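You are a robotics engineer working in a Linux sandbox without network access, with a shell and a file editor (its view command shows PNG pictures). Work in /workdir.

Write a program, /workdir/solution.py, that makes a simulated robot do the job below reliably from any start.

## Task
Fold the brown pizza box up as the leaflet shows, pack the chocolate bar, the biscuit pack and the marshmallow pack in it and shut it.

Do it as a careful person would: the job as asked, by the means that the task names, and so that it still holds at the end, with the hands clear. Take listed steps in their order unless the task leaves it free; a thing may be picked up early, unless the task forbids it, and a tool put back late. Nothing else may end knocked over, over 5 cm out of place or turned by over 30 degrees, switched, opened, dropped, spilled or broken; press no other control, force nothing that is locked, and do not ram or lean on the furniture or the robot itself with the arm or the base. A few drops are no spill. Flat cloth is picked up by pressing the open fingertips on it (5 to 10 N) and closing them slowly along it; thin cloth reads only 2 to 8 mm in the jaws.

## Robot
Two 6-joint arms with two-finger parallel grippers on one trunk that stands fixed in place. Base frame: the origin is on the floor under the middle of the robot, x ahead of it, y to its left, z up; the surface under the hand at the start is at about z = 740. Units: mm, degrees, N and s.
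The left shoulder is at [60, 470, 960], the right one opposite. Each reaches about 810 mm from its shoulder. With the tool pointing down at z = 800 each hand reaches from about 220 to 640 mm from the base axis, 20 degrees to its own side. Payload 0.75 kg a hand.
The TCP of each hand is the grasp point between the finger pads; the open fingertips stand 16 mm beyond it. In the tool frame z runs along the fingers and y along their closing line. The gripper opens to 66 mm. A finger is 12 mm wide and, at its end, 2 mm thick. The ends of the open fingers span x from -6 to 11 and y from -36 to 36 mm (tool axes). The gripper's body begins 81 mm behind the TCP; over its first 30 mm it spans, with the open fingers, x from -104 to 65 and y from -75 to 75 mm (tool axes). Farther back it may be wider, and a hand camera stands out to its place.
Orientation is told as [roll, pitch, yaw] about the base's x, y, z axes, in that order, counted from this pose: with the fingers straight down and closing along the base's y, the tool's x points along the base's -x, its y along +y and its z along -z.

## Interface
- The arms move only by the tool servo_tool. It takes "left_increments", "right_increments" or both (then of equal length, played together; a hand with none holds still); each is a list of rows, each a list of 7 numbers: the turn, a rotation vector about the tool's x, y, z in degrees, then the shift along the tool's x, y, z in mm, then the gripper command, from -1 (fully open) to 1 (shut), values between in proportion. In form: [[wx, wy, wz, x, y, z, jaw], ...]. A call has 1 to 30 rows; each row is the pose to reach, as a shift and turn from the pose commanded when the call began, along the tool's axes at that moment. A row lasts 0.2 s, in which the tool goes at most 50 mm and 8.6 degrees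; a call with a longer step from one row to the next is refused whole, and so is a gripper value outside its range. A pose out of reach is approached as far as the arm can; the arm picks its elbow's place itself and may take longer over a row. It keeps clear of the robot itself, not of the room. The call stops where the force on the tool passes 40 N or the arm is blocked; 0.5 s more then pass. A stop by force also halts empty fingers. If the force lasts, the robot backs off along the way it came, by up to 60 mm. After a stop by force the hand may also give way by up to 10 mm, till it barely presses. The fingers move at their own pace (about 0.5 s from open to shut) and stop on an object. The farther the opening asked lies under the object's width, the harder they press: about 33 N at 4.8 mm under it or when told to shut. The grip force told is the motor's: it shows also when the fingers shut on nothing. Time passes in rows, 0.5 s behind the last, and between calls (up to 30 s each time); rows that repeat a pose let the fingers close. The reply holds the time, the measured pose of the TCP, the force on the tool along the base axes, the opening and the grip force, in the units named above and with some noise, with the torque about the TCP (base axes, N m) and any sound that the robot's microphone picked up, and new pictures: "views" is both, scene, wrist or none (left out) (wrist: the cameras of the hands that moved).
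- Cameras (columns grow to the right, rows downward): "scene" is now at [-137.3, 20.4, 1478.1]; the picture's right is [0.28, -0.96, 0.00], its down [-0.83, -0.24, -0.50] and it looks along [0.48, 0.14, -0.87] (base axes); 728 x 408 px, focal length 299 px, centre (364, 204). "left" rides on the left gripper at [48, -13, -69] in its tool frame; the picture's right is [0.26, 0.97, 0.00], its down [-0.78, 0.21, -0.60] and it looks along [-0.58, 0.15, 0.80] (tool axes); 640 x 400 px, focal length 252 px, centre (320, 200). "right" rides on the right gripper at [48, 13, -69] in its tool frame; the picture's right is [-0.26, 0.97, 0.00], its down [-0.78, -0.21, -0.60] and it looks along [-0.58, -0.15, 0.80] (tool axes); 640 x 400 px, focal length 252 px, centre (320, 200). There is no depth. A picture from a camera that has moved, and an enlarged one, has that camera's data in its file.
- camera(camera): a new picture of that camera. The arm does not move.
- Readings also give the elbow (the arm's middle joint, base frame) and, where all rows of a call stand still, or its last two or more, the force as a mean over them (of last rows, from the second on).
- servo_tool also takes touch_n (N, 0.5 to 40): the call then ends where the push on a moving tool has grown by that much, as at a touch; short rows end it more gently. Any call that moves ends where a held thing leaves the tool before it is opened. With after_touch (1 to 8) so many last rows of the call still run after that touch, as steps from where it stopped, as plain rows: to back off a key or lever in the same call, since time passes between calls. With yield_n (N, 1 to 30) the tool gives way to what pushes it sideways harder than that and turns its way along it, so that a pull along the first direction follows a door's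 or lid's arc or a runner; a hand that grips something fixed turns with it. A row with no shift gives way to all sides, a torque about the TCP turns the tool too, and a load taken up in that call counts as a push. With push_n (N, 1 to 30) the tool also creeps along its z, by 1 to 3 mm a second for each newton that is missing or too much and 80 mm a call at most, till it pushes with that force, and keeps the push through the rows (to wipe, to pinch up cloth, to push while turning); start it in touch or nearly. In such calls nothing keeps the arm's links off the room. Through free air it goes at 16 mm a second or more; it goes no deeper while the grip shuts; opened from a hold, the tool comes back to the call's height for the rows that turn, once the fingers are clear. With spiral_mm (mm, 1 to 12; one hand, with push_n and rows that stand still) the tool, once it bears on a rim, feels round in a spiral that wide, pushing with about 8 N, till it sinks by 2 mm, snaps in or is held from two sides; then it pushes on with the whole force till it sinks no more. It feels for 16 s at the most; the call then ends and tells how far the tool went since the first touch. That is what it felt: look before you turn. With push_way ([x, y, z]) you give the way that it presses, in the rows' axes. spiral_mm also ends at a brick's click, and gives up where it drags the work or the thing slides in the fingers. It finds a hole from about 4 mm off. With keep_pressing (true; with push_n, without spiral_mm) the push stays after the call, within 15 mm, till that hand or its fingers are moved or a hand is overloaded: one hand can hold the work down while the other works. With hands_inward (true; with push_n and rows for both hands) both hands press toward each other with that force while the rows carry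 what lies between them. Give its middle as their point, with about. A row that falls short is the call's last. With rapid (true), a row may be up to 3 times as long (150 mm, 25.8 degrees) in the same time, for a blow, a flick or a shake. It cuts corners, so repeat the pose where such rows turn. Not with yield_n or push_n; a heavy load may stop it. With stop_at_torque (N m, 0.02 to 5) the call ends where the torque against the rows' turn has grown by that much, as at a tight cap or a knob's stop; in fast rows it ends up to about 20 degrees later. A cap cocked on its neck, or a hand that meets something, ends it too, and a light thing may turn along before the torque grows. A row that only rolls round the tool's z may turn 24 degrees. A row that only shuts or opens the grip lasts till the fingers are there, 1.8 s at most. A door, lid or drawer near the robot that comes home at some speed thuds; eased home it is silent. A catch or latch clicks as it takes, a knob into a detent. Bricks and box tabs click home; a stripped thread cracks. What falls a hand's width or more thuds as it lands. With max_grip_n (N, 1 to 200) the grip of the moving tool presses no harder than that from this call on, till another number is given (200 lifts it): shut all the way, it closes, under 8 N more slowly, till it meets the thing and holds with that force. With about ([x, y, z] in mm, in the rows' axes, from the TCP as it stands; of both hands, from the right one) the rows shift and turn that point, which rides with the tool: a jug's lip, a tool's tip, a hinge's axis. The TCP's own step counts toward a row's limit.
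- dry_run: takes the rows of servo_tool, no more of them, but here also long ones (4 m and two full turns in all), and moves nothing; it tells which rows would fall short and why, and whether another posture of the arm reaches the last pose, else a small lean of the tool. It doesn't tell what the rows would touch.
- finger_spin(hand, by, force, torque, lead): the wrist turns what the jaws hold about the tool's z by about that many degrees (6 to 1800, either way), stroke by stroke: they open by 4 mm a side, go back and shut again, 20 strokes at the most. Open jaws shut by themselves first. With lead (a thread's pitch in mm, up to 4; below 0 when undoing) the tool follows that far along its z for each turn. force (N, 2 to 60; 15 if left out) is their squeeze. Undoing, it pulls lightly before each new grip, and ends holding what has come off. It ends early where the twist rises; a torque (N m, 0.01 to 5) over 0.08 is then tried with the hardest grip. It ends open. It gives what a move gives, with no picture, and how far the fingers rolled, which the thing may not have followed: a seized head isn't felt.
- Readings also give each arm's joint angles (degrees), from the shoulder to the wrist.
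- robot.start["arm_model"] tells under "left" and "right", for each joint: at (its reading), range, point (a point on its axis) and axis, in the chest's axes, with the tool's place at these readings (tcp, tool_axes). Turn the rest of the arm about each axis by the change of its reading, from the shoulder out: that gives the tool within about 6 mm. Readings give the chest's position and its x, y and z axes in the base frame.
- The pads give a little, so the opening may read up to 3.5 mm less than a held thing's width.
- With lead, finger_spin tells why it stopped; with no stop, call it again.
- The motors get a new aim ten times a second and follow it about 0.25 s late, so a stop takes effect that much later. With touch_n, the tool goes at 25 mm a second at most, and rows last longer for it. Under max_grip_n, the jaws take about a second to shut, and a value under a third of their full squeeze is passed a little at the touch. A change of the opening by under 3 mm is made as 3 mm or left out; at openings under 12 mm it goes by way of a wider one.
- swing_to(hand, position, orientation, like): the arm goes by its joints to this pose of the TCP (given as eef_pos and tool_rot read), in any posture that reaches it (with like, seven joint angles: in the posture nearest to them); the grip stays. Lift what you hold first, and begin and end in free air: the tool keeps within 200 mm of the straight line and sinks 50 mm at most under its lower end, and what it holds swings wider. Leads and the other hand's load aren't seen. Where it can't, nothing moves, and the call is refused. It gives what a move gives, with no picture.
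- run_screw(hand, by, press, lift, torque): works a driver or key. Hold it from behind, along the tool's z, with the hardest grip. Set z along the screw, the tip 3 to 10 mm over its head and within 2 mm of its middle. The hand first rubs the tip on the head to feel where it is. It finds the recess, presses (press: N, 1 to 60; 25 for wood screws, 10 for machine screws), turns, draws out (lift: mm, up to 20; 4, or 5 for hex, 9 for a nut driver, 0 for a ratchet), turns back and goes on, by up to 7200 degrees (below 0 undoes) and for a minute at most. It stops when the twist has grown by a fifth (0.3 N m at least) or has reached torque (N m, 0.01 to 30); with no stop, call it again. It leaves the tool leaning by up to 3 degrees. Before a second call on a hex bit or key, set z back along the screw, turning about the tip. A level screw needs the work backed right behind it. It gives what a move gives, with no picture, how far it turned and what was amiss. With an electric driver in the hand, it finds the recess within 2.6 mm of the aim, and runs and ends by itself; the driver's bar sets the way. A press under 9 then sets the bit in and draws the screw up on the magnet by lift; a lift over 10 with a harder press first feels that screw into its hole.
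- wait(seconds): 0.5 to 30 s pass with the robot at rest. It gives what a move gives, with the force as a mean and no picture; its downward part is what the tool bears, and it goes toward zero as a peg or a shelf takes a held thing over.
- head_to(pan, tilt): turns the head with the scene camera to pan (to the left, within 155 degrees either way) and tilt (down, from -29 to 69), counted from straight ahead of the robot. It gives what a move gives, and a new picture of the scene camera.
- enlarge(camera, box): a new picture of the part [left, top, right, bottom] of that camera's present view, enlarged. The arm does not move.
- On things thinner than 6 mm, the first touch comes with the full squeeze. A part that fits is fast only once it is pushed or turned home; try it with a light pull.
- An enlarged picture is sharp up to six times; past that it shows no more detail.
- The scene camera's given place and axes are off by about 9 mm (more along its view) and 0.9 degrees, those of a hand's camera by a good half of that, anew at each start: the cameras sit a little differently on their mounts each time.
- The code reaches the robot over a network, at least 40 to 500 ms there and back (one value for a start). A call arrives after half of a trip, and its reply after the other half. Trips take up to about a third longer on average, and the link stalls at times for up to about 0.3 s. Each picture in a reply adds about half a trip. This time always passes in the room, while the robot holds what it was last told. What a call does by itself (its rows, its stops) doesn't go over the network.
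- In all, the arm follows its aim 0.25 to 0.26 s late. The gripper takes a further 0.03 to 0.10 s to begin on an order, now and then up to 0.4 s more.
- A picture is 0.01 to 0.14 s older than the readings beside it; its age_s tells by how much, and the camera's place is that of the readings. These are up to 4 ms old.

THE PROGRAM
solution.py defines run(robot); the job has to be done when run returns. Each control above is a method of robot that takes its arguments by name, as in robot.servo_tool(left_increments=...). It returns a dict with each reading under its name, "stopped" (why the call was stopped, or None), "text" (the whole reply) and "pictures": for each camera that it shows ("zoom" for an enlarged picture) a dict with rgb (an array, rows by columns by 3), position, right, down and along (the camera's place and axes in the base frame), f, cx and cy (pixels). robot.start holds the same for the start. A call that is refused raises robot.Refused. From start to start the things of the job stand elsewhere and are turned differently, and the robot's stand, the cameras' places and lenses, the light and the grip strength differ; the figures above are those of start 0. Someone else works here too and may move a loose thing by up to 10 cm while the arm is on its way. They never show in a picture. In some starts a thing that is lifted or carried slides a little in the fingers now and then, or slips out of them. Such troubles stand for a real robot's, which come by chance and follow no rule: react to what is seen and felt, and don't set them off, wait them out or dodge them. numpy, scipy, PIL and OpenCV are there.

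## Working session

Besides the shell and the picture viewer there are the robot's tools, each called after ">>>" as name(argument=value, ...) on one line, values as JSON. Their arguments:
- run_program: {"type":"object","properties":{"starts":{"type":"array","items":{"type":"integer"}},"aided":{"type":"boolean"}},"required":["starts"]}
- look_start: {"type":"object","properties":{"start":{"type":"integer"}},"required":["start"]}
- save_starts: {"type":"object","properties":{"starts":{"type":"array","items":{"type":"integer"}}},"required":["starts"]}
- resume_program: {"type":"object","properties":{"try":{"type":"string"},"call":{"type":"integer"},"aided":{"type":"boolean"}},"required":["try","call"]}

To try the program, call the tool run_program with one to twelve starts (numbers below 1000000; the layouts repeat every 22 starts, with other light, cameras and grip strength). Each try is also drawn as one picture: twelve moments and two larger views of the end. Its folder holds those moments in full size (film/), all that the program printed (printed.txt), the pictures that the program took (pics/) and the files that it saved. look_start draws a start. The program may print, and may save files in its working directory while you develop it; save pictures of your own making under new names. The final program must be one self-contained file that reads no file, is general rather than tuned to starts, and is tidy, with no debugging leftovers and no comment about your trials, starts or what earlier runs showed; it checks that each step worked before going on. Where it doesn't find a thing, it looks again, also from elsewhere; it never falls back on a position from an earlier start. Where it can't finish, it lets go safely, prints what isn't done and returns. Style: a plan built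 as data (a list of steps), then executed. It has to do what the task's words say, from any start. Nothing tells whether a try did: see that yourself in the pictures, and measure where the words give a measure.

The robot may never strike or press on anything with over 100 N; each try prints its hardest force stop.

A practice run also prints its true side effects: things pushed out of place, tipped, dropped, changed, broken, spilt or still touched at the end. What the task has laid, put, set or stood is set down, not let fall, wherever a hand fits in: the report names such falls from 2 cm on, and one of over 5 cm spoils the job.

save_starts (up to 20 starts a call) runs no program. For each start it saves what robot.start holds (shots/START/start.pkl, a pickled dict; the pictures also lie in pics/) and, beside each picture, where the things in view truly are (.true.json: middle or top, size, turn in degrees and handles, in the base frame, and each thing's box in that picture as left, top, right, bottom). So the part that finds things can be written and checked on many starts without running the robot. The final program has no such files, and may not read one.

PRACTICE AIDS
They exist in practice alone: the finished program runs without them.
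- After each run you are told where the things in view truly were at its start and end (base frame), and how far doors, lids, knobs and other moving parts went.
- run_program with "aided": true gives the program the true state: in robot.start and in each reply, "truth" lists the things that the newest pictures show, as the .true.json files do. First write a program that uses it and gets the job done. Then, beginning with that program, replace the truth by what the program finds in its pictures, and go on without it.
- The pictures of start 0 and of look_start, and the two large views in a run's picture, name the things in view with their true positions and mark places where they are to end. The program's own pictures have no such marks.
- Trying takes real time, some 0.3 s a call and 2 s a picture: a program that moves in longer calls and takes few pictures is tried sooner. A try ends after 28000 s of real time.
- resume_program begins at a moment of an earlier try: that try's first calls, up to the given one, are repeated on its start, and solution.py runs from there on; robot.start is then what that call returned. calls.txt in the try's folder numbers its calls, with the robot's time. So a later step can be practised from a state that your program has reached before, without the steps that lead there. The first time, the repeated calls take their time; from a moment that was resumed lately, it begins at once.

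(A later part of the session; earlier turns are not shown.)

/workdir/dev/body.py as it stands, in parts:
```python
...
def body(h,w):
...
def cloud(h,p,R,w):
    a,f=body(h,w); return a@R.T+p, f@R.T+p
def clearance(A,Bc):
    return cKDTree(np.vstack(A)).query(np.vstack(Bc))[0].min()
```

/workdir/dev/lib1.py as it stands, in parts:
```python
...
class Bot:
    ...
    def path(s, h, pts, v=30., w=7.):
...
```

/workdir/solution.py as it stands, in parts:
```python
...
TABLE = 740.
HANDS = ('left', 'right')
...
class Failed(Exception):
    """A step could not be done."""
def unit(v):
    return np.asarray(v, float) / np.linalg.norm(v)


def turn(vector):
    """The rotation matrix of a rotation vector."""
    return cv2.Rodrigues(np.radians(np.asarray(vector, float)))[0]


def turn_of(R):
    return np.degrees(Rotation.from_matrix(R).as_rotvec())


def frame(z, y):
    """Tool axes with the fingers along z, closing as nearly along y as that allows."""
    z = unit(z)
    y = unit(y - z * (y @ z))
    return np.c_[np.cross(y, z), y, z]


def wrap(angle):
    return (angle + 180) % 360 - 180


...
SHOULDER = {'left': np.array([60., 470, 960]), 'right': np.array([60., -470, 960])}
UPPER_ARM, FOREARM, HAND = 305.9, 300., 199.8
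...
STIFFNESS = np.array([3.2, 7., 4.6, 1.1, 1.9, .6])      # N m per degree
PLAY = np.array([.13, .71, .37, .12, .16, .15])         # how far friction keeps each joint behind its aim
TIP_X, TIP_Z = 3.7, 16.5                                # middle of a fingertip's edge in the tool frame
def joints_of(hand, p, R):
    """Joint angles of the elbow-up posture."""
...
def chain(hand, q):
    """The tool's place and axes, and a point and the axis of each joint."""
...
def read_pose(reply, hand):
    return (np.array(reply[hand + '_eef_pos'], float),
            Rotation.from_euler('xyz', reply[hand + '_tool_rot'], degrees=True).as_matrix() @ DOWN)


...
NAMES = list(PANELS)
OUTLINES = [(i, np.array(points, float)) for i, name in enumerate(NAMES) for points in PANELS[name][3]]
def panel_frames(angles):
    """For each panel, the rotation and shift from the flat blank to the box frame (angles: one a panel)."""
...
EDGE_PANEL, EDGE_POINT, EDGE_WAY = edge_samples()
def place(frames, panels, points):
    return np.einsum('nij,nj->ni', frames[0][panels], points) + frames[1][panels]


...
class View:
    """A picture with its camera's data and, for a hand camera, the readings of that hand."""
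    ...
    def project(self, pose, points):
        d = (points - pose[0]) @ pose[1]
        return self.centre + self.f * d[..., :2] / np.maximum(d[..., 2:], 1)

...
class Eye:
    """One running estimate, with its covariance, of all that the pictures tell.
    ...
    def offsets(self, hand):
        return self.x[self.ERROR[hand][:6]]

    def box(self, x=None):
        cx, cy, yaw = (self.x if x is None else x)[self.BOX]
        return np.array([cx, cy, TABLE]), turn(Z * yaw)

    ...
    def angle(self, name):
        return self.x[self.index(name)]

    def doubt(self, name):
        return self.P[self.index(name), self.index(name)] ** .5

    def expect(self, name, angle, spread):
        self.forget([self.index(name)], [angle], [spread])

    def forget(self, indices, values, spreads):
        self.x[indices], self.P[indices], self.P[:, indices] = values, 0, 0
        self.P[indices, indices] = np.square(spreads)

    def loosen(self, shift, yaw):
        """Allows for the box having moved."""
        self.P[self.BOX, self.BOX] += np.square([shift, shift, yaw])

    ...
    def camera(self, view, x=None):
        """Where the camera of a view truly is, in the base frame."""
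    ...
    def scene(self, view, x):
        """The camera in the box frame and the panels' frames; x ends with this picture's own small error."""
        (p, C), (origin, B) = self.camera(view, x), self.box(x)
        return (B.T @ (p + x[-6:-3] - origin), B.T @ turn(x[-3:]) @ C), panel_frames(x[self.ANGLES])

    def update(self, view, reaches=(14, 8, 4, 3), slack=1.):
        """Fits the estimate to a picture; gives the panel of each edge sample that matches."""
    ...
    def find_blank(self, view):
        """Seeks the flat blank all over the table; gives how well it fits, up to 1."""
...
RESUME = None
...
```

```bash
cd /workdir; ls src
cat > src/e_move.py <<'E'
# --------------------------------------------------------------------------------------------- moving

OPEN = 66.


class Goal:
    """Where a hand is to be: its true pose, its opening and the force it is to exert (base frame).

    What is left out stays as it was. A goal marked free is reached by the joints instead of on a line.
    """

    def __init__(self, p=None, R=None, width=None, push=None, free=False):
        self.p, self.R, self.width, self.push, self.free = p, R, width, push, free

    def after(self, last):
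        return Goal(*[getattr(last, k) if getattr(self, k) is None else getattr(self, k)
                      for k in ('p', 'R', 'width', 'push')], self.free)


class Arms:
    """Moves the hands to true poses, allowing for joint offsets, joint friction and softness."""

    def __init__(self, robot, eye):
        self.robot, self.eye, self.reply = robot, eye, robot.start
        self.goal, self.sent, self.q, self.way = {}, {}, {}, {}
        for hand in HANDS:
            self.take_over(hand, min(OPEN, self.width(hand)))

    def call(self, name, **arguments):
        reply = getattr(self.robot, name)(**arguments)
        DEV.called(reply)  # DEV
        if 'left_eef_pos' in reply:
            self.reply = reply
        return reply

    def width(self, hand):
        return self.reply[hand + '_grip_width']

    def force(self, hand):
        return np.array(self.reply[hand + '_contact_force'], float)

    def torque(self, hand):
        return np.array(self.reply[hand + '_wrist_torque'], float)

    def pose(self, hand):
        """Where the hand truly is."""
        return chain(hand, joints_of(hand, *read_pose(self.reply, hand)) + self.eye.offsets(hand))[:2]

    def take_over(self, hand, width):
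        """Starts afresh from where the hand is read to be."""
        self.sent[hand] = read_pose(self.reply, hand)
        self.q[hand], self.way[hand] = joints_of(hand, *self.sent[hand]), np.zeros(6)
        self.goal[hand] = Goal(*self.pose(hand), width, np.zeros(3))

    def trim(self, hand):
        """In free air: takes what the hand lies off its goal into the next move."""
        (p, R), (p_goal, R_goal) = read_pose(self.reply, hand), chain(hand, self.q[hand])[:2]
        self.sent[hand] = (self.sent[hand][0] + .8 * (p - p_goal), turn(.8 * turn_of(R @ R_goal.T)) @ self.sent[hand][1])

    def rows(self, hand, goals, speed, spin):
        rows, last = [], self.goal[hand]
        for goal in goals:
            goal = goal.after(last)
            if goal.free:
                qa, qb = joints_of(hand, last.p, last.R), joints_of(hand, goal.p, goal.R)

                def between(u):
                    return chain(hand, qa + u * (qb - qa))[:2]
            else:
                def between(u):
                    return last.p + u * (goal.p - last.p), turn(u * turn_of(goal.R @ last.R.T)) @ last.R
            poses = [between(u) for u in np.linspace(0, 1, 9)]
            count = 8 * max(max(np.linalg.norm(b[0] - a[0]) / speed, np.linalg.norm(turn_of(b[1] @ a[1].T)) / spin)
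                            for a, b in zip(poses, poses[1:]))
            count = max(1, int(np.ceil(max(count, np.linalg.norm(goal.push - last.push) / 7) - 1e-3)))
            rows += [Goal(*between(u), goal.width, last.push + u * (goal.push - last.push))
                     for u in np.arange(1, count + 1) / count]
            last = goal
        return rows

    def command(self, hand, goal):
        """The pose to ask for, so that the hand comes to its goal."""
        q = joints_of(hand, goal.p, goal.R) - self.eye.offsets(hand)
        self.way[hand] = np.clip(self.way[hand] + wrap(q - self.q[hand]) / .1, -1, 1)
        self.q[hand] = q
        p, _, points, axes = chain(hand, q)
        lead = PLAY * self.way[hand] + np.cross(axes, p - points) @ goal.push / 1000 / STIFFNESS
        lead[1] -= .23 + .0031 * (np.linalg.norm((p - SHOULDER[hand])[:2]) - 450)
        lead[4] -= .12
        return chain(hand, q + lead)[:2]

    def move(self, paths, speed=35., spin=7., views=None, **options):
        """Takes each hand named through its goals; a hand that presses on something keeps pressing."""
        paths = {hand: self.rows(hand, goals, speed, spin) for hand, goals in paths.items()}
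        paths.update({hand: [goal] for hand, goal in self.goal.items() if hand not in paths and goal.push.any()})
        count = max(map(len, paths.values()))
        for first in range(0, count, 30):
            arguments = dict(options, views=views) if views and first + 30 >= count else dict(options)
            for hand, rows in paths.items():
                (p0, R0), increments = self.sent[hand], []
                for k in range(first, min(count, first + 30)):
                    self.goal[hand] = goal = rows[min(k, len(rows) - 1)]
                    self.sent[hand] = p, R = self.command(hand, goal)
                    increments.append(np.r_[turn_of(R0.T @ R), R0.T @ (p - p0), 1 - 2 * goal.width / OPEN].tolist())
                arguments[hand + '_increments'] = increments
            reply = self.call('servo_tool', **arguments)
            if reply['stopped']:
                for hand in paths:
                    self.take_over(hand, self.goal[hand].width)
                raise Failed(f'a move was stopped: {reply["stopped"]}')
        return reply


E
cat > dev/hooks.py <<'E'
import pickle, traceback, base64
np.set_printoptions(precision=1, suppress=True, linewidth=220)
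SHORT = {'front wall': 'front', 'wall top': 'rim', 'inner wall': 'inner', 'back wall': 'back', 'right lid wing': 'right wing', 'left lid wing': 'left wing', 'lid flap': 'flap', 'front flap': 'flap', 'tuck flap': 'flap'}
def abbr(k): return ''.join(w[0] for w in k.split()) if ' ' in k else k
class Dev:
    def __init__(s): s.n = 0; s.things = {}; s.f = open('log.txt', 'w'); s.fake = False; s.reply = None
    def called(s, r):
        s.n += 1; t = r.get('truth')
        for x in (t['things'] if isinstance(t, dict) else t) if t else []:
            k = x['name'].replace('brown pizza box ', ''); s.things[SHORT.get(k, k)] = x
        heard = [l for l in r.get('text', '').split('\n') if 'sound' in l.lower() or 'heard' in l.lower()]
        if heard: s.log('   HEARD', heard)
        if r.get('stopped'): s.log('   STOP', r['stopped'][:120])
    def log(s, *a): print(s.n, *a, file=s.f); s.f.flush()
    def true(s, k): return s.things[k]['now'] if k in s.things else np.nan
    def state(s, job, tag=''):
        e = job.eye; b = s.things.get('brown pizza box')
        s.log(tag, 'box', e.x[e.BOX], *([b['centre'], b['yaw'] % 360, b['tilt']] if b else []), ' '.join(f'{abbr(k)} {e.angle(k):.0f}~{e.doubt(k):.0f}/{s.true(k):.0f}' for k in NAMES[1:] if abs(e.angle(k)) > 1 or abs(s.true(k)) > 1))
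    def hand(s, job, h, tag='', *panels):
        o, B = job.eye.box(); p, R = job.arms.pose(h); w = job.arms.width(h); g = job.arms.goal[h]
        s.log(tag, h[0], *[B.T @ (p + R @ [TIP_X, k * w / 2, TIP_Z] - o) for k in (-1, 1)], 'dR', B.T @ turn_of(R @ g.R.T), 'F', np.int32(B.T @ job.arms.force(h)), 'T', np.int32(100 * B.T @ job.arms.torque(h)), 'w', w, 'g', job.arms.reply[h + '_grasp_force'], *[f'{abbr(k)} {s.true(k):.1f}' for k in panels])
    def draw(s, job):
        if s.fake: return
        view, x, goal, miss = job.eye.last; im = np.uint8(255 * (view.rgb / 255.) ** .7).copy(); pose, fr = job.eye.scene(view, x)
        for i, P in OUTLINES:
            Q = np.c_[P, np.full(len(P), 1.5)] @ fr[0][i].T + fr[1][i]
            if ((Q - pose[0]) @ pose[1][:, 2] > 10).all(): cv2.polylines(im, [np.int32(view.project(pose, Q) * 4)], True, (255, 0, 255), 1, cv2.LINE_AA, 2)
        for u, m in zip(goal, miss): cv2.circle(im, tuple(np.int32(u + .5).tolist()), 1, (255, 255, 0) if abs(m) < 1.5 else (255, 0, 0), -1)
        cv2.imwrite(f'fit{s.n:03d}_{view.camera}.jpg', im[:, :, ::-1])
    def save(s, job, k):
        if s.fake: return
        d = dict(n=s.n, things=s.things, eye={a: b for a, b in vars(job.eye).items() if a != 'last'}, goal={h: vars(g) for h, g in job.arms.goal.items()}, arms={a: getattr(job.arms, a) for a in ('sent', 'q', 'way')},
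                 job={a: b for a, b in vars(job).items() if a not in ('eye', 'arms') and not isinstance(b, View)})
        pickle.dump(d, open(f'ck{k:02d}.pkl', 'wb'))
    def load(s, job, blob):
        d = pickle.loads(base64.b64decode(blob)); s.n = d['n']; s.things = d['things']; vars(job.eye).update(d['eye']); vars(job.arms).update(d['arms']); vars(job).update(d['job'])
        job.arms.goal = {h: Goal(**g) for h, g in d['goal'].items()}
DEV = Dev()
E
cat > src/f_job.py <<'E'
# ---------------------------------------------------------------------------------------- the handwork

HOME = {'left': np.array([300., 380, 1000]), 'right': np.array([300., -400, 1050])}
OTHER = {'left': 'right', 'right': 'left'}
REST = np.zeros(3)


def strain(hand, p, R):
    """How awkward a pose is for an arm: under 1 where it is well within reach."""
    q = joints_of(hand, p, R)
    reach = np.linalg.norm(p - HAND * R[:, 2] - SHOULDER[hand])
    return max((reach - 520) / 65, (q[1] + 40) / 27, (abs(q[3]) - 90) / 60, (abs(q[5]) - 100) / 65, (abs(q[4] - 70) - 25) / 28)


class Job:
    def __init__(self, robot):
        self.eye = Eye()
        self.arms = Arms(robot, self.eye)
        self.overview = None

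    # ----- poses in the box frame

    def at(self, point, R, finger=0., width=None, push=None, free=False):
        """The goal that puts a fingertip at a point; finger is its place along the closing line."""
        origin, B = self.eye.box()
        low_corner = TIP_X - 5 * np.clip(8 * R[2, 0], -1, 1)
        return Goal(origin + B @ (point - R @ [low_corner, finger, TIP_Z]), B @ R, width,
                    None if push is None else B @ push, free)

    def home(self, hand):
        toward = unit((HOME[hand] - SHOULDER[hand]) * [1, 1, 0])
        return Goal(HOME[hand], frame(-Z, np.cross(Z, toward)), None, REST, free=True)

    def lifted(self, hand, height):
        goal = self.arms.goal[hand]
        return Goal(goal.p + Z * max(0, TABLE + height - goal.p[2]), push=REST)

    # ----- looking

    def take_in(self, camera, picture, **options):
        if DEV.fake: return np.zeros(200, int)  # DEV
        matched = self.eye.update(View(camera, picture, self.arms.reply), **options)
        DEV.draw(self)  # DEV
        return matched

    def look(self, hand, **options):
        return self.take_in(hand, self.arms.call('camera', camera=hand)['pictures'][hand], **options)

    def look_from_head(self, **options):
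        """An enlarged picture of the box from the scene camera."""
        (origin, B), view = self.eye.box(), self.overview
        points = place(panel_frames(self.eye.x[Eye.ANGLES]), EDGE_PANEL, EDGE_POINT) @ B.T + origin
        uv = view.project(self.eye.camera(view), points)
        half = ((np.ptp(uv, axis=0) / 2 + 10) / view.size).max() * view.size
        middle = np.clip((uv.min(0) + uv.max(0)) / 2, half, view.size - half)
        reply = self.arms.call('enlarge', camera='scene', box=[int(v) for v in np.r_[middle - half, middle + half]])
        return self.take_in('scene', reply['pictures']['zoom'], **options)

    # ----- steps

    def survey(self):
        self.arms.move({hand: [self.lifted(hand, 260), self.home(hand), Goal(width=OPEN)] for hand in HANDS})
        reply = self.arms.call('head_to', pan=0, tilt=55)
        self.overview = View('scene', reply['pictures']['scene'], reply)
        if DEV.fake: return self.eye.forget(Eye.BOX, DEV.fake, [1, 1, 1])  # DEV
        self.eye.find_blank(self.overview)
        self.eye.update(self.overview, (8, 4, 3))
        self.look_from_head()

    def calibrate(self):
        """Each hand looks at the flat blank in several postures, which tells where it truly is."""
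        origin, B = self.eye.box()
        for veer, lean, roll, height in ((0, 30, 0, 130), (40, 35, -30, 110), (-40, 35, 30, 110), (0, 25, 70, 90), (0, 25, -70, 90)):
            paths = {}
            for hand, spot in (('left', -130 * Y), ('right', 190 * Y)):
                spot = origin + B @ spot
                toward = turn(Z * veer) @ unit((spot - SHOULDER[hand]) * [1, 1, 0])
                R = turn(np.cross(toward, Z) * lean) @ frame(-Z, np.cross(Z, toward)) @ turn(Z * roll)
                sight = R @ [-.3, 0, 1]
                paths[hand] = [Goal(spot + sight * height / sight[2] * [.5, .5, 1], R, OPEN, free=True), Goal()]
            reply = self.arms.move(paths, views='wrist')
            for hand in HANDS:
                matched = self.take_in(hand, reply['pictures'][hand], reaches=(36, 24, 14, 8, 4, 3) if not veer and not roll else (14, 8, 4, 3))
                DEV.log(hand, len(matched), self.eye.x[Eye.ERROR[hand]])  # DEV
        self.arms.move({hand: [self.lifted(hand, 200), self.home(hand)] for hand in HANDS})

E
cat > dev/run.py <<'E'
def run(robot):
    DEV.fake = getattr(robot, 'fake_box', False); DEV.n = -1; DEV.called(robot.start)
    job = Job(robot); first = 0
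    if RESUME and not DEV.fake:
        first = RESUME[0] + 1; DEV.load(job, RESUME[1]); job.overview = View('scene', job.arms.call('camera', camera='scene')['pictures']['scene'], None)
    try:
        for k, (what, step, args) in list(enumerate(PLAN))[first:]:
            DEV.log('==', k, what); step(job, *args); DEV.state(job, f'ck{k}'); DEV.save(job, k)
    except Exception:
        DEV.log(traceback.format_exc()[-700:]); print('EXC', traceback.format_exc()[-200:])
E
cat > build.py <<'E'
"""python3 build.py EXPERIMENT.py [RUNDIR K]   |   python3 build.py final"""
import sys,glob,base64,pickle,re,py_compile
parts=[open(f).read() for f in sorted(glob.glob('/workdir/src/[a-f]_*.py'))]
if sys.argv[1]=='final':
    t=''.join(parts)+open('/workdir/src/g_plan.py').read()
    t=''.join(l for l in t.splitlines(True) if not l.rstrip().endswith('# DEV'))
else:
    res=None
    if len(sys.argv)>2:
        d=glob.glob(f'/workdir/runs/{sys.argv[2]}*')[0]; k=int(sys.argv[3]); raw=open(f'{d}/ck{k:02d}.pkl','rb').read()
        res=(k,base64.b64encode(raw).decode()); print('resume',d.split('/')[-1],'call',pickle.loads(raw)['n'])
    t=''.join(parts)+'\n'+open('/workdir/dev/hooks.py').read()+f'RESUME = {res!r}\n'+open(sys.argv[1]).read()+'\n'+open('/workdir/dev/run.py').read()
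open('/workdir/solution.py','w').write(t); py_compile.compile('/workdir/solution.py',doraise=True)
E
cat > dev/fake2.py <<'E'
"""kinematics-only stand-in: python3 dev/fake2.py START..  (reach, step size, clearance, python errors of solution.py)"""
import sys,os,pickle,json,numpy as np
os.chdir('/workdir/tmp'); sys.path.insert(0,'/workdir/dev'); import body
from scipy.spatial.transform import Rotation as Rot
from scipy.spatial import cKDTree
class Fake:
    class Refused(Exception): pass
    def __init__(s,n,G):
        s.G=G; s.start=pickle.load(open(f'/workdir/shots/{n}/start.pkl','rb')); d={}
        for c in ['scene','left','right']:
            for x in json.load(open(f'/workdir/shots/{n}/pics/000_{c}.true.json'))['things']: d[x['name']]=x
        s.things=d; b=d['brown pizza box']; s.fake_box=[*b['centre'][:2],b['yaw']%360]
        s.st=dict(s.start); s.n=0; s.w={'left':66,'right':66}; s.P={h:G['read_pose'](s.st,h) for h in s.w}; s.rows=0; s.pics=0; s.msgs=[]
    def chk(s,h,p,R):
        G=s.G; q=G['joints_of'](h,p,R); D=np.linalg.norm(p-199.8*R[:,2]-G['SHOULDER'][h]); bad=[]
        if D>600: bad.append(f'far{D:.0f}')
        if q[4]<8 or q[4]>125: bad.append('pitch')
        if q[1]+78.8>69.5: bad.append('sh')
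        if abs(q[3])>170 or abs(q[5])>172: bad.append('roll')
        p0,R0=s.P[h]
        if np.linalg.norm(p-p0)>49.5 or np.linalg.norm(G['turn_of'](R@R0.T))>8.55: bad.append('STEP')
        o=G['OTHER'][h]; A=body.cloud(h,p,R,s.w[h])
        if np.linalg.norm(p-s.P[o][0])<400:
            d=body.clearance(A,body.cloud(o,*s.P[o],s.w[o]))
            if d<15: bad.append(f'hands{d:.0f}')
        if A[0][:,2].min()<745: bad.append(f'table{A[0][:,2].min():.0f}')
        Q=np.vstack(A)
        if ((Q[:,0]<178)&(Q[:,2]<895)).any(): bad.append('plate')
        s.P[h]=(p,R); s.st[h+'_eef_pos']=list(p); s.st[h+'_tool_rot']=list(Rot.from_matrix(R@G['DOWN']).as_euler('xyz',degrees=True)); s.st[h+'_grip_width']=s.w[h]
        return f'{s.n}{h[0]}:{",".join(bad)}' if bad else None
    def out(s):
        r=dict(s.st); r['pictures']=dict(s.start['pictures']); r['pictures']['zoom']=r['pictures']['scene']; return r
    def servo_tool(s,**k):
        s.n+=1; P=dict(s.P); ms={}; s.pics+=bool(k.get('views'))
        n=len(k.get('left_increments') or k['right_increments']); s.rows+=n
        for i in range(n):
            for h in ('left','right'):
                if h+'_increments' in k:
                    r=k[h+'_increments'][i]; p,R=P[h]; s.w[h]=33*(1-r[6]); m=s.chk(h,p+R@r[3:6],R@Rot.from_rotvec(np.radians(r[:3])).as_matrix())
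                    if m: ms.setdefault(h,[]).append(m)
        for m in ms.values(): s.msgs.append(m[len(m)//2])
        return s.out()
    def __getattr__(s,name):
        def f(**k): s.n+=1; s.pics+=1; return s.out()
        return f
for n in (sys.argv[1:] if sys.argv[1]!='all' else range(22)):
    G={'__name__':'x'}; exec(compile(open('/workdir/solution.py').read(),'solution.py','exec'),G)
    f=Fake(int(n),G); G['run'](f); print('start',n,'calls',f.n,'pics',f.pics,'s',f.rows//5,' '.join(f.msgs[:14]),len(f.msgs) or '')
E
cat > dev/x1.py <<'E'
def side_trial(self, name, sign, hand, grip, lean):
    inward = -sign * X; axis = np.cross(Z, -inward) * -1
    def tool(t): return turn(axis * t) @ R0
    def reach(c):
        g = self.at(np.array([82. * sign, along, 3]), frame(-Z * np.cos(np.radians(c[0])) + Y * np.sin(np.radians(c[0])), inward * c[1]), 33 * c[1]); return strain(hand, g.p, g.R)
    along = 60 if hand == 'right' else -60
    f = min((1, -1), key=lambda f: reach((lean, f)))
    R0 = frame(-Z * np.cos(np.radians(lean)) + Y * np.sin(np.radians(lean)), inward * f)
    A = self.arms; P = np.array([82. * sign, along, 3.]); st = lambda tag: DEV.hand(self, hand, tag, name)
    r = A.move({hand: [self.at(P + 90 * Z, R0, 33 * f, OPEN, free=True), Goal()]}, views='wrist'); self.take_in(hand, r['pictures'][hand]); A.trim(hand)
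    for attempt in range(4):
        t = -2.6
        r = A.move({hand: [self.at(P + 20 * Z, tool(t), 33 * f, OPEN, REST), Goal()]}, speed=15, views='wrist'); self.eye.loosen(2, .5); self.eye.expect(name, self.eye.angle(name), 8); self.take_in(hand, r['pictures'][hand]); A.trim(hand); st('over'); DEV.state(self)
        if self.eye.angle(name) > 15: break
        T0 = A.torque(hand)
        A.move({hand: [self.at(P + 3 * Z, tool(t), 33 * f), self.at(P, tool(t), 33 * f, push=-18 * Z), Goal()]}, speed=5); st('press')
        for k in range(3):
            T = (A.torque(hand) - T0) @ self.eye.box()[1] @ axis
            if abs(T) < .25: break
            t += np.clip(T, -.6, .6) * 1.2; A.move({hand: [self.at(P, tool(t), 33 * f), Goal()]}); st(f'level {t:.1f}')
        r = A.move({hand: [self.at(P, tool(t), 30 * f, 54), Goal(), Goal(), Goal()]}, max_grip_n=grip, views='wrist'); st('closed'); w = A.width(hand)
        r = A.move({hand: [self.at(P, tool(u), w / 2 * f) for u in np.arange(t + 3, 25, 3)]}, views='wrist'); st('rolled')
        A.move({hand: [self.at(P, tool(u), w / 2 * f) for u in np.arange(22, 5, -4)] + [self.at(P, tool(5), 33 * f, OPEN)]}, views='wrist'); st('back')
    A.move({hand: [self.lifted(hand, 120)]})
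PLAN = [('survey', Job.survey, ()), ('calibrate', Job.calibrate, ()),
        ('near', side_trial, ('right side', 1, 'right', 10, 0)), ('far', side_trial, ('left side', -1, 'right', 10, -20))]
E
python3 build.py dev/x1.py && python3 dev/fake2.py all; tail -5 tmp/log.txt
```

```text
a_head.py
b_arm.py
c_card.py
d_eye.py
start 0 calls 52 pics 40 s 79 3r:plate 4r:plate 5r:plate 6r:plate 10r:plate 11r:plate 12r:plate 13r:plate 14r:plate 15r:plate 16r:plate 17r:plate 18r:plate 19r:plate 26
start 1 calls 52 pics 40 s 82 10r:plate 11r:plate 12r:plate 15r:plate 16r:plate 17r:plate 20r:plate 21r:plate 22r:plate 25r:plate 26r:plate 27r:plate 52r:STEP 13
start 2 calls 52 pics 40 s 82 52r:STEP 1
start 3 calls 52 pics 40 s 81 31r:far606 32r:far605,sh 33r:far605,sh 34r:far604,sh 35r:sh 37r:far605,sh 38r:far605,sh 39r:far604,sh 40r:sh 42r:far605,sh 43r:far605,sh 44r:far604,sh 45r:sh 47r:far605,sh 18
start 4 calls 52 pics 40 s 82 52r:STEP 1
start 5 calls 52 pics 40 s 79 3r:plate 4r:plate 5r:plate 6r:plate 10r:plate 11r:plate 12r:plate 13r:plate 14r:plate 15r:plate 16r:plate 17r:plate 18r:plate 19r:plate 26
start 6 calls 52 pics 40 s 79 5r:plate 6r:plate 10r:plate 11r:plate 16r:plate 21r:plate 25r:plate 26r:plate 52r:STEP 9
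start 7 calls 52 pics 40 s 81 33r:sh 34r:sh 38r:sh 39r:sh 43r:sh 44r:sh 48r:sh 49r:sh 52r:STEP 9
start 8 calls 52 pics 40 s 79 3r:plate 4r:plate 5r:plate 6r:plate 7r:pitch,plate 9r:plate 10r:plate 11r:plate 12r:plate 13r:plate 14r:plate 15r:plate 16r:plate 17r:plate 35
start 9 calls 52 pics 40 s 82 11r:plate 16r:plate 21r:plate 26r:plate 52r:STEP 5
start 10 calls 52 pics 40 s 81 4l:plate 5l:plate 52r:STEP 3
start 11 calls 52 pics 40 s 82 52r:STEP 1
start 12 calls 52 pics 40 s 81 10r:plate 11r:plate 16r:plate 21r:plate 26r:plate 52r:STEP 6
start 13 calls 52 pics 40 s 81 31r:far605 32r:far605,sh 33r:far605,sh 34r:far604,sh 35r:far604,sh 36r:far604,sh 37r:far605,sh 38r:far604,sh 39r:far604,sh 40r:far604,sh 41r:far604,sh 42r:far605,sh 43r:far605,sh 44r:far604,sh 22
start 14 calls 52 pics 40 s 81 52r:STEP 1
start 15 calls 52 pics 40 s 77 31r:far607 32r:far605,sh 33r:far605,sh 34r:far604,sh 35r:far600,sh 37r:far605,sh 38r:far604,sh 39r:far604,sh 40r:far600,sh 41r:sh 42r:far605,sh 43r:far605,sh 44r:far604,sh 45r:far600,sh 21
start 16 calls 52 pics 40 s 82 1r:far602 52r:STEP 2
start 17 calls 52 pics 40 s 81 52r:STEP 1
start 18 calls 52 pics 40 s 78 52r:STEP 1
start 19 calls 52 pics 40 s 79 5r:plate 6r:plate 30r:STEP 52r:STEP 4
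start 20 calls 52 pics 40 s 82 52r:STEP 1
start 21 calls 52 pics 40 s 81 31r:far606 32r:far605,sh 33r:far605,sh 34r:far604,sh 35r:sh 36r:sh 37r:far605,sh 38r:far604,sh 39r:far604,sh 40r:sh 41r:sh 42r:far605,sh 43r:far605,sh 44r:far604,sh 22
48 press r [-47.1  64.5 -31.3] [-112.7   64.3  -38.4] dR [ 1.6 -3.5  0.3] F [0 0 0] T [-2 -2  4] w 66.0 g 0.0 ls nan
49 closed r [-53.   63.6 -31.5] [-106.7   63.4  -37.2] dR [ 1.6 -3.5  0.3] F [0 0 0] T [-2 -2  4] w 54.0 g 0.0 ls nan
50 rolled r [-61.   57.5 -23.3] [-111.4   56.2   -4.1] dR [ 1.2 -3.6  1. ] F [0 0 0] T [-2 -2  4] w 54.0 g 0.0 ls nan
51 back r [-63.7  62.6 -33.3] [-129.7   62.1  -32.3] dR [ 1.9 -4.2  0.3] F [0 0 0] T [-2 -2  4] w 66.0 g 0.0 ls nan
52 ck3 box [443. -88. 201.] 
```

```bash
cd /workdir; sed -i 's/speed=35., spin=7./speed=28., spin=6.5/' src/e_move.py; python3 build.py dev/x1.py && python3 dev/fake2.py 4 14
```

```text
start 4 calls 52 pics 40 s 86  
start 14 calls 52 pics 40 s 85  
```

>>> run_program(starts=[4,14], aided=true)

```text
start 4: the program ran to its end; ended at 7 s after 2 calls; force stops 0; side effects: none; picture: runs/027_start4/film.png
truly, at the start (base frame, mm): brown pizza box middle [418.0, -15.0, 741.0], turned -178.0 degrees; chocolate bar middle [315.0, 324.0, 748.0], turned -45.0 degrees; brown pizza box inside top [418.0, -17.0, 743.0], turned -178.0 degrees; biscuit pack middle [441.0, 355.0, 751.0], turned 83.0 degrees; marshmallow pack middle [556.0, 320.0, 751.0], turned 75.0 degrees; brown pizza box right side middle [301.0, -20.0, 741.0], turned to 0.0 degrees (shut 90.0, open 0.0); brown pizza box right front ear middle [295.0, 102.0, 741.0], turned to -0.0 degrees (shut 90.0, open 0.0); brown pizza box right back ear middle [306.0, -142.0, 741.0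], turned to 0.0 degrees (shut 90.0, open 0.0); brown pizza box front wall middle [412.0, 107.0, 741.0], turned to -0.0 degrees (shut 90.0, open 0.0); brown pizza box wall top middle [411.0, 136.0, 741.0], turned to -0.0 degrees (shut 90.0, open 0.0); brown pizza box back wall middle [423.0, -137.0, 741.0], turned to -0.0 degrees (shut 90.0, open 0.0); brown pizza box inner wall middle [410.0, 164.0, 741.0], turned to 0.0 degrees (shut 90.0, open 0.0); brown pizza box left side middle [535.0, -10.0, 741.0], turned to 0.0 degrees (shut 90.0, open 0.0); brown pizza box right lid wing middle [321.0, -262.0, 741.0], turned to 0.0 degrees (shut 90.0, open 0.0); brown pizza box left front ear middle [529.0, 112.0, 741.0], turned to -0.0 degrees (shut 90.0, open 0.0); brown pizza box left back ear middle [540.0, -132.0, 741.0], turned to 0.0 degrees (shut 90.0, open 0.0)
truly, at the end (base frame, mm): brown pizza box middle [418.0, -15.0, 741.0], turned -178.0 degrees; chocolate bar middle [315.0, 324.0, 748.0], turned -45.0 degrees; brown pizza box inside top [418.0, -17.0, 743.0], turned -178.0 degrees; biscuit pack middle [441.0, 355.0, 751.0], turned 83.0 degrees; marshmallow pack middle [556.0, 320.0, 751.0], turned 75.0 degrees; brown pizza box lid flap middle [433.0, -367.0, 741.0], turned to 0.0 degrees (shut 90.0, open 0.0); brown pizza box right lid wing middle [321.0, -262.0, 741.0], turned to 0.0 degrees (shut 90.0, open 0.0); brown pizza box inner wall middle [410.0, 164.0, 741.0], turned to 0.0 degrees (shut 90.0, open 0.0); brown pizza box lid middle [428.0, -254.0, 741.0], turned to -0.0 degrees (shut 90.0, open 0.0); brown pizza box wall top middle [411.0, 136.0, 741.0], turned to -0.0 degrees (shut 90.0, open 0.0); brown pizza box right front ear middle [295.0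, 102.0, 741.0], turned to -0.0 degrees (shut 90.0, open 0.0); brown pizza box front wall middle [412.0, 107.0, 741.0], turned to -0.0 degrees (shut 90.0, open 0.0); brown pizza box right back ear middle [306.0, -142.0, 741.0], turned to 0.0 degrees (shut 90.0, open 0.0); brown pizza box left lid wing middle [535.0, -253.0, 741.0], turned to 0.0 degrees (shut 90.0, open 0.0); brown pizza box back wall middle [423.0, -137.0, 741.0], turned to -0.0 degrees (shut 90.0, open 0.0); brown pizza box left front ear middle [529.0, 112.0, 741.0], turned to -0.0 degrees (shut 90.0, open 0.0)
truly, parts that move: brown pizza box right side turns from 90 (shut) to 0 (open) degrees: 0 at the start, 0 to 0 on the way, 0 at the end; brown pizza box right front ear turns from 90 (shut) to 0 (open) degrees: -0 at the start, -0 to -0 on the way, -0 at the end; brown pizza box right back ear turns from 90 (shut) to 0 (open) degrees: 0 at the start, 0 to 0 on the way, 0 at the end; brown pizza box front wall turns from 90 (shut) to 0 (open) degrees: -0 at the start, -0 to -0 on the way, -0 at the end; brown pizza box wall top turns from 90 (shut) to 0 (open) degrees: -0 at the start, -0 to -0 on the way, -0 at the end; brown pizza box back wall turns from 90 (shut) to 0 (open) degrees: -0 at the start, -0 to -0 on the way, -0 at the end; brown pizza box inner wall turns from 90 (shut) to 0 (open) degrees: 0 at the start, 0 to 0 on the way, 0 at the end; brown pizza box left side turns from 90 (shut) to 0 (open) degrees: 0 at the start, 0 to 0 on the way, 0 at the end
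EXC tion.py", line 294, in forget
    self.x[indices], self.P[indices], self.P[:, indices] = values, 0, 0
    ~~~~~~^^^^^^^^^
TypeError: float() argument must be a string or a real number, not 'function'

start 14: the program ran to its end; ended at 6 s after 2 calls; force stops 0; side effects: none; picture: runs/027_start14/film.png
truly, at the start (base frame, mm): brown pizza box middle [388.0, -53.0, 741.0], turned -176.0 degrees; chocolate bar middle [351.0, 333.0, 748.0], turned -100.0 degrees; brown pizza box inside top [388.0, -54.0, 743.0], turned -176.0 degrees; biscuit pack middle [461.0, 275.0, 751.0], turned -115.0 degrees; marshmallow pack middle [577.0, 292.0, 751.0], turned 71.0 degrees; brown pizza box right side middle [271.0, -61.0, 741.0], turned to 0.0 degrees (shut 90.0, open 0.0); brown pizza box right back ear middle [280.0, -183.0, 741.0], turned to 0.0 degrees (shut 90.0, open 0.0); brown pizza box right front ear middle [262.0, 61.0, 741.0], turned to -0.0 degrees (shut 90.0, open 0.0); brown pizza box front wall middle [379.0, 69.0, 741.0], turned to -0.0 degrees (shut 90.0, open 0.0); brown pizza box back wall middle [397.0, -174.0, 741.0], turned to -0.0 degrees (shut 90.0, open 0.0); brown pizza box wall top middle [376.0, 98.0, 741.0], turned to -0.0 degrees (shut 90.0, open 0.0); brown pizza box inner wall middle [374.0, 127.0, 741.0], turned to 0.0 degrees (shut 90.0, open 0.0); brown pizza box left side middle [505.0, -44.0, 741.0], turned to 0.0 degrees (shut 90.0, open 0.0); brown pizza box right lid wing middle [299.0, -303.0, 741.0], turned to 0.0 degrees (shut 90.0, open 0.0); brown pizza box left back ear middle [514.0, -165.0, 741.0], turned to 0.0 degrees (shut 90.0, open 0.0); brown pizza box left front ear middle [495.0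, 78.0, 741.0], turned to -0.0 degrees (shut 90.0, open 0.0)
truly, at the end (base frame, mm): brown pizza box middle [388.0, -53.0, 741.0], turned -176.0 degrees; chocolate bar middle [351.0, 333.0, 748.0], turned -100.0 degrees; brown pizza box inside top [388.0, -54.0, 743.0], turned -176.0 degrees; biscuit pack middle [461.0, 275.0, 751.0], turned -115.0 degrees; marshmallow pack middle [577.0, 292.0, 751.0], turned 71.0 degrees; brown pizza box right lid wing middle [299.0, -303.0, 741.0], turned to 0.0 degrees (shut 90.0, open 0.0); brown pizza box lid flap middle [414.0, -403.0, 741.0], turned to 0.0 degrees (shut 90.0, open 0.0); brown pizza box lid middle [406.0, -291.0, 741.0], turned to -0.0 degrees (shut 90.0, open 0.0); brown pizza box inner wall middle [374.0, 127.0, 741.0], turned to 0.0 degrees (shut 90.0, open 0.0); brown pizza box right back ear middle [280.0, -183.0, 741.0], turned to 0.0 degrees (shut 90.0, open 0.0); brown pizza box wall top middle [376.0, 98.0, 741.0], turned to -0.0 degrees (shut 90.0, open 0.0); brown pizza box left lid wing middle [513.0, -287.0, 741.0], turned to 0.0 degrees (shut 90.0, open 0.0); brown pizza box back wall middle [397.0, -174.0, 741.0], turned to -0.0 degrees (shut 90.0, open 0.0); brown pizza box front wall middle [379.0, 69.0, 741.0], turned to -0.0 degrees (shut 90.0, open 0.0); brown pizza box right front ear middle [262.0, 61.0, 741.0], turned to -0.0 degrees (shut 90.0, open 0.0); brown pizza box left front ear middle [495.0, 78.0, 741.0], turned to -0.0 degrees (shut 90.0, open 0.0)
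truly, parts that move: brown pizza box right side turns from 90 (shut) to 0 (open) degrees: 0 at the start, 0 to 0 on the way, 0 at the end; brown pizza box right back ear turns from 90 (shut) to 0 (open) degrees: 0 at the start, 0 to 0 on the way, 0 at the end; brown pizza box right front ear turns from 90 (shut) to 0 (open) degrees: -0 at the start, -0 to -0 on the way, -0 at the end; brown pizza box front wall turns from 90 (shut) to 0 (open) degrees: -0 at the start, -0 to -0 on the way, -0 at the end; brown pizza box back wall turns from 90 (shut) to 0 (open) degrees: -0 at the start, -0 to -0 on the way, -0 at the end; brown pizza box wall top turns from 90 (shut) to 0 (open) degrees: -0 at the start, -0 to -0 on the way, -0 at the end; brown pizza box inner wall turns from 90 (shut) to 0 (open) degrees: 0 at the start, 0 to 0 on the way, 0 at the end; brown pizza box left side turns from 90 (shut) to 0 (open) degrees: 0 at the start, 0 to 0 on the way, 0 at the end
EXC tion.py", line 294, in forget
    self.x[indices], self.P[indices], self.P[:, indices] = values, 0, 0
    ~~~~~~^^^^^^^^^
TypeError: float() argument must be a string or a real number, not 'function'
```

```bash
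cd /workdir; sed -i "s/DEV.fake = getattr(robot, 'fake_box', False)/DEV.fake = robot.fake_box if type(robot).__name__ == 'Fake' else False/" dev/run.py; python3 build.py dev/x1.py
```

```text
(no output)
```

>>> run_program(starts=[4], aided=true)

```text
start 4: the program ran to its end; ended at 149 s after 61 calls; force stops 0; side effects: none; picture: runs/028_start4/film.png
truly, at the start (base frame, mm): brown pizza box middle [418.0, -15.0, 741.0], turned -178.0 degrees; chocolate bar middle [315.0, 324.0, 748.0], turned -45.0 degrees; brown pizza box inside top [418.0, -17.0, 743.0], turned -178.0 degrees; biscuit pack middle [441.0, 355.0, 751.0], turned 83.0 degrees; marshmallow pack middle [556.0, 320.0, 751.0], turned 75.0 degrees; brown pizza box right side middle [301.0, -20.0, 741.0], turned to 0.0 degrees (shut 90.0, open 0.0); brown pizza box right front ear middle [295.0, 102.0, 741.0], turned to -0.0 degrees (shut 90.0, open 0.0); brown pizza box right back ear middle [306.0, -142.0, 741.0], turned to 0.0 degrees (shut 90.0, open 0.0); brown pizza box front wall middle [412.0, 107.0, 741.0], turned to -0.0 degrees (shut 90.0, open 0.0); brown pizza box wall top middle [411.0, 136.0, 741.0], turned to -0.0 degrees (shut 90.0, open 0.0); brown pizza box back wall middle [423.0, -137.0, 741.0], turned to -0.0 degrees (shut 90.0, open 0.0); brown pizza box inner wall middle [410.0, 164.0, 741.0], turned to 0.0 degrees (shut 90.0, open 0.0); brown pizza box left side middle [535.0, -10.0, 741.0], turned to 0.0 degrees (shut 90.0, open 0.0); brown pizza box right lid wing middle [321.0, -262.0, 741.0], turned to 0.0 degrees (shut 90.0, open 0.0); brown pizza box left front ear middle [529.0, 112.0, 741.0], turned to -0.0 degrees (shut 90.0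, open 0.0); brown pizza box left back ear middle [540.0, -132.0, 741.0], turned to 0.0 degrees (shut 90.0, open 0.0)
truly, at the end (base frame, mm): brown pizza box middle [401.0, -25.0, 742.0], turned -179.0 degrees; chocolate bar middle [315.0, 324.0, 748.0], turned -45.0 degrees; brown pizza box inside top [401.0, -27.0, 743.0], turned -179.0 degrees; biscuit pack middle [441.0, 355.0, 751.0], turned 83.0 degrees; marshmallow pack middle [556.0, 320.0, 751.0], turned 75.0 degrees; brown pizza box left side middle [518.0, -23.0, 742.0], turned to 0.0 degrees (shut 90.0, open 0.0); brown pizza box left back ear middle [521.0, -145.0, 742.0], turned to 0.0 degrees (shut 90.0, open 0.0); brown pizza box back wall middle [404.0, -147.0, 741.0], turned to -0.0 degrees (shut 90.0, open 0.0); box leaflet middle [732.0, 0.0, 873.0], turned -90.0 degrees; brown pizza box left front ear middle [516.0, 99.0, 742.0], turned to 0.0 degrees (shut 90.0, open 0.0); brown pizza box left lid wing middle [513.0, -266.0, 742.0], turned to 0.0 degrees (shut 90.0, open 0.0); brown pizza box front wall middle [399.0, 97.0, 742.0], turned to 0.0 degrees (shut 90.0, open 0.0); brown pizza box lid middle [406.0, -264.0, 741.0], turned to 0.0 degrees (shut 90.0, open 0.0); brown pizza box wall top middle [398.0, 126.0, 742.0], turned to 0.0 degrees (shut 90.0, open 0.0); brown pizza box right side middle [285.0, -27.0, 749.0], turned to 16.1 degrees (shut 90.0, open 0.0); brown pizza box right back ear middle [288.0, -149.0, 749.0], turned to 0.0 degrees (shut 90.0, open 0.0)
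truly, parts that move: brown pizza box right side turns from 90 (shut) to 0 (open) degrees: 0 at the start, 0 to 38 on the way, 16.1 at the end; brown pizza box right front ear turns from 90 (shut) to 0 (open) degrees: -0 at the start, -0 to -0 on the way, -0 at the end; brown pizza box right back ear turns from 90 (shut) to 0 (open) degrees: 0 at the start, 0 to 0 on the way, 0 at the end; brown pizza box front wall turns from 90 (shut) to 0 (open) degrees: -0 at the start, -0 to -0 on the way, 0 at the end; brown pizza box wall top turns from 90 (shut) to 0 (open) degrees: -0 at the start, -0 to -0 on the way, 0 at the end; brown pizza box back wall turns from 90 (shut) to 0 (open) degrees: -0 at the start, -0 to -0 on the way, -0 at the end; brown pizza box inner wall turns from 90 (shut) to 0 (open) degrees: 0 at the start, 0 to 0 on the way, -0 at the end; brown pizza box left side turns from 90 (shut) to 0 (open) degrees: 0 at the start, 0 to 0.1 on the way, 0 at the end
```

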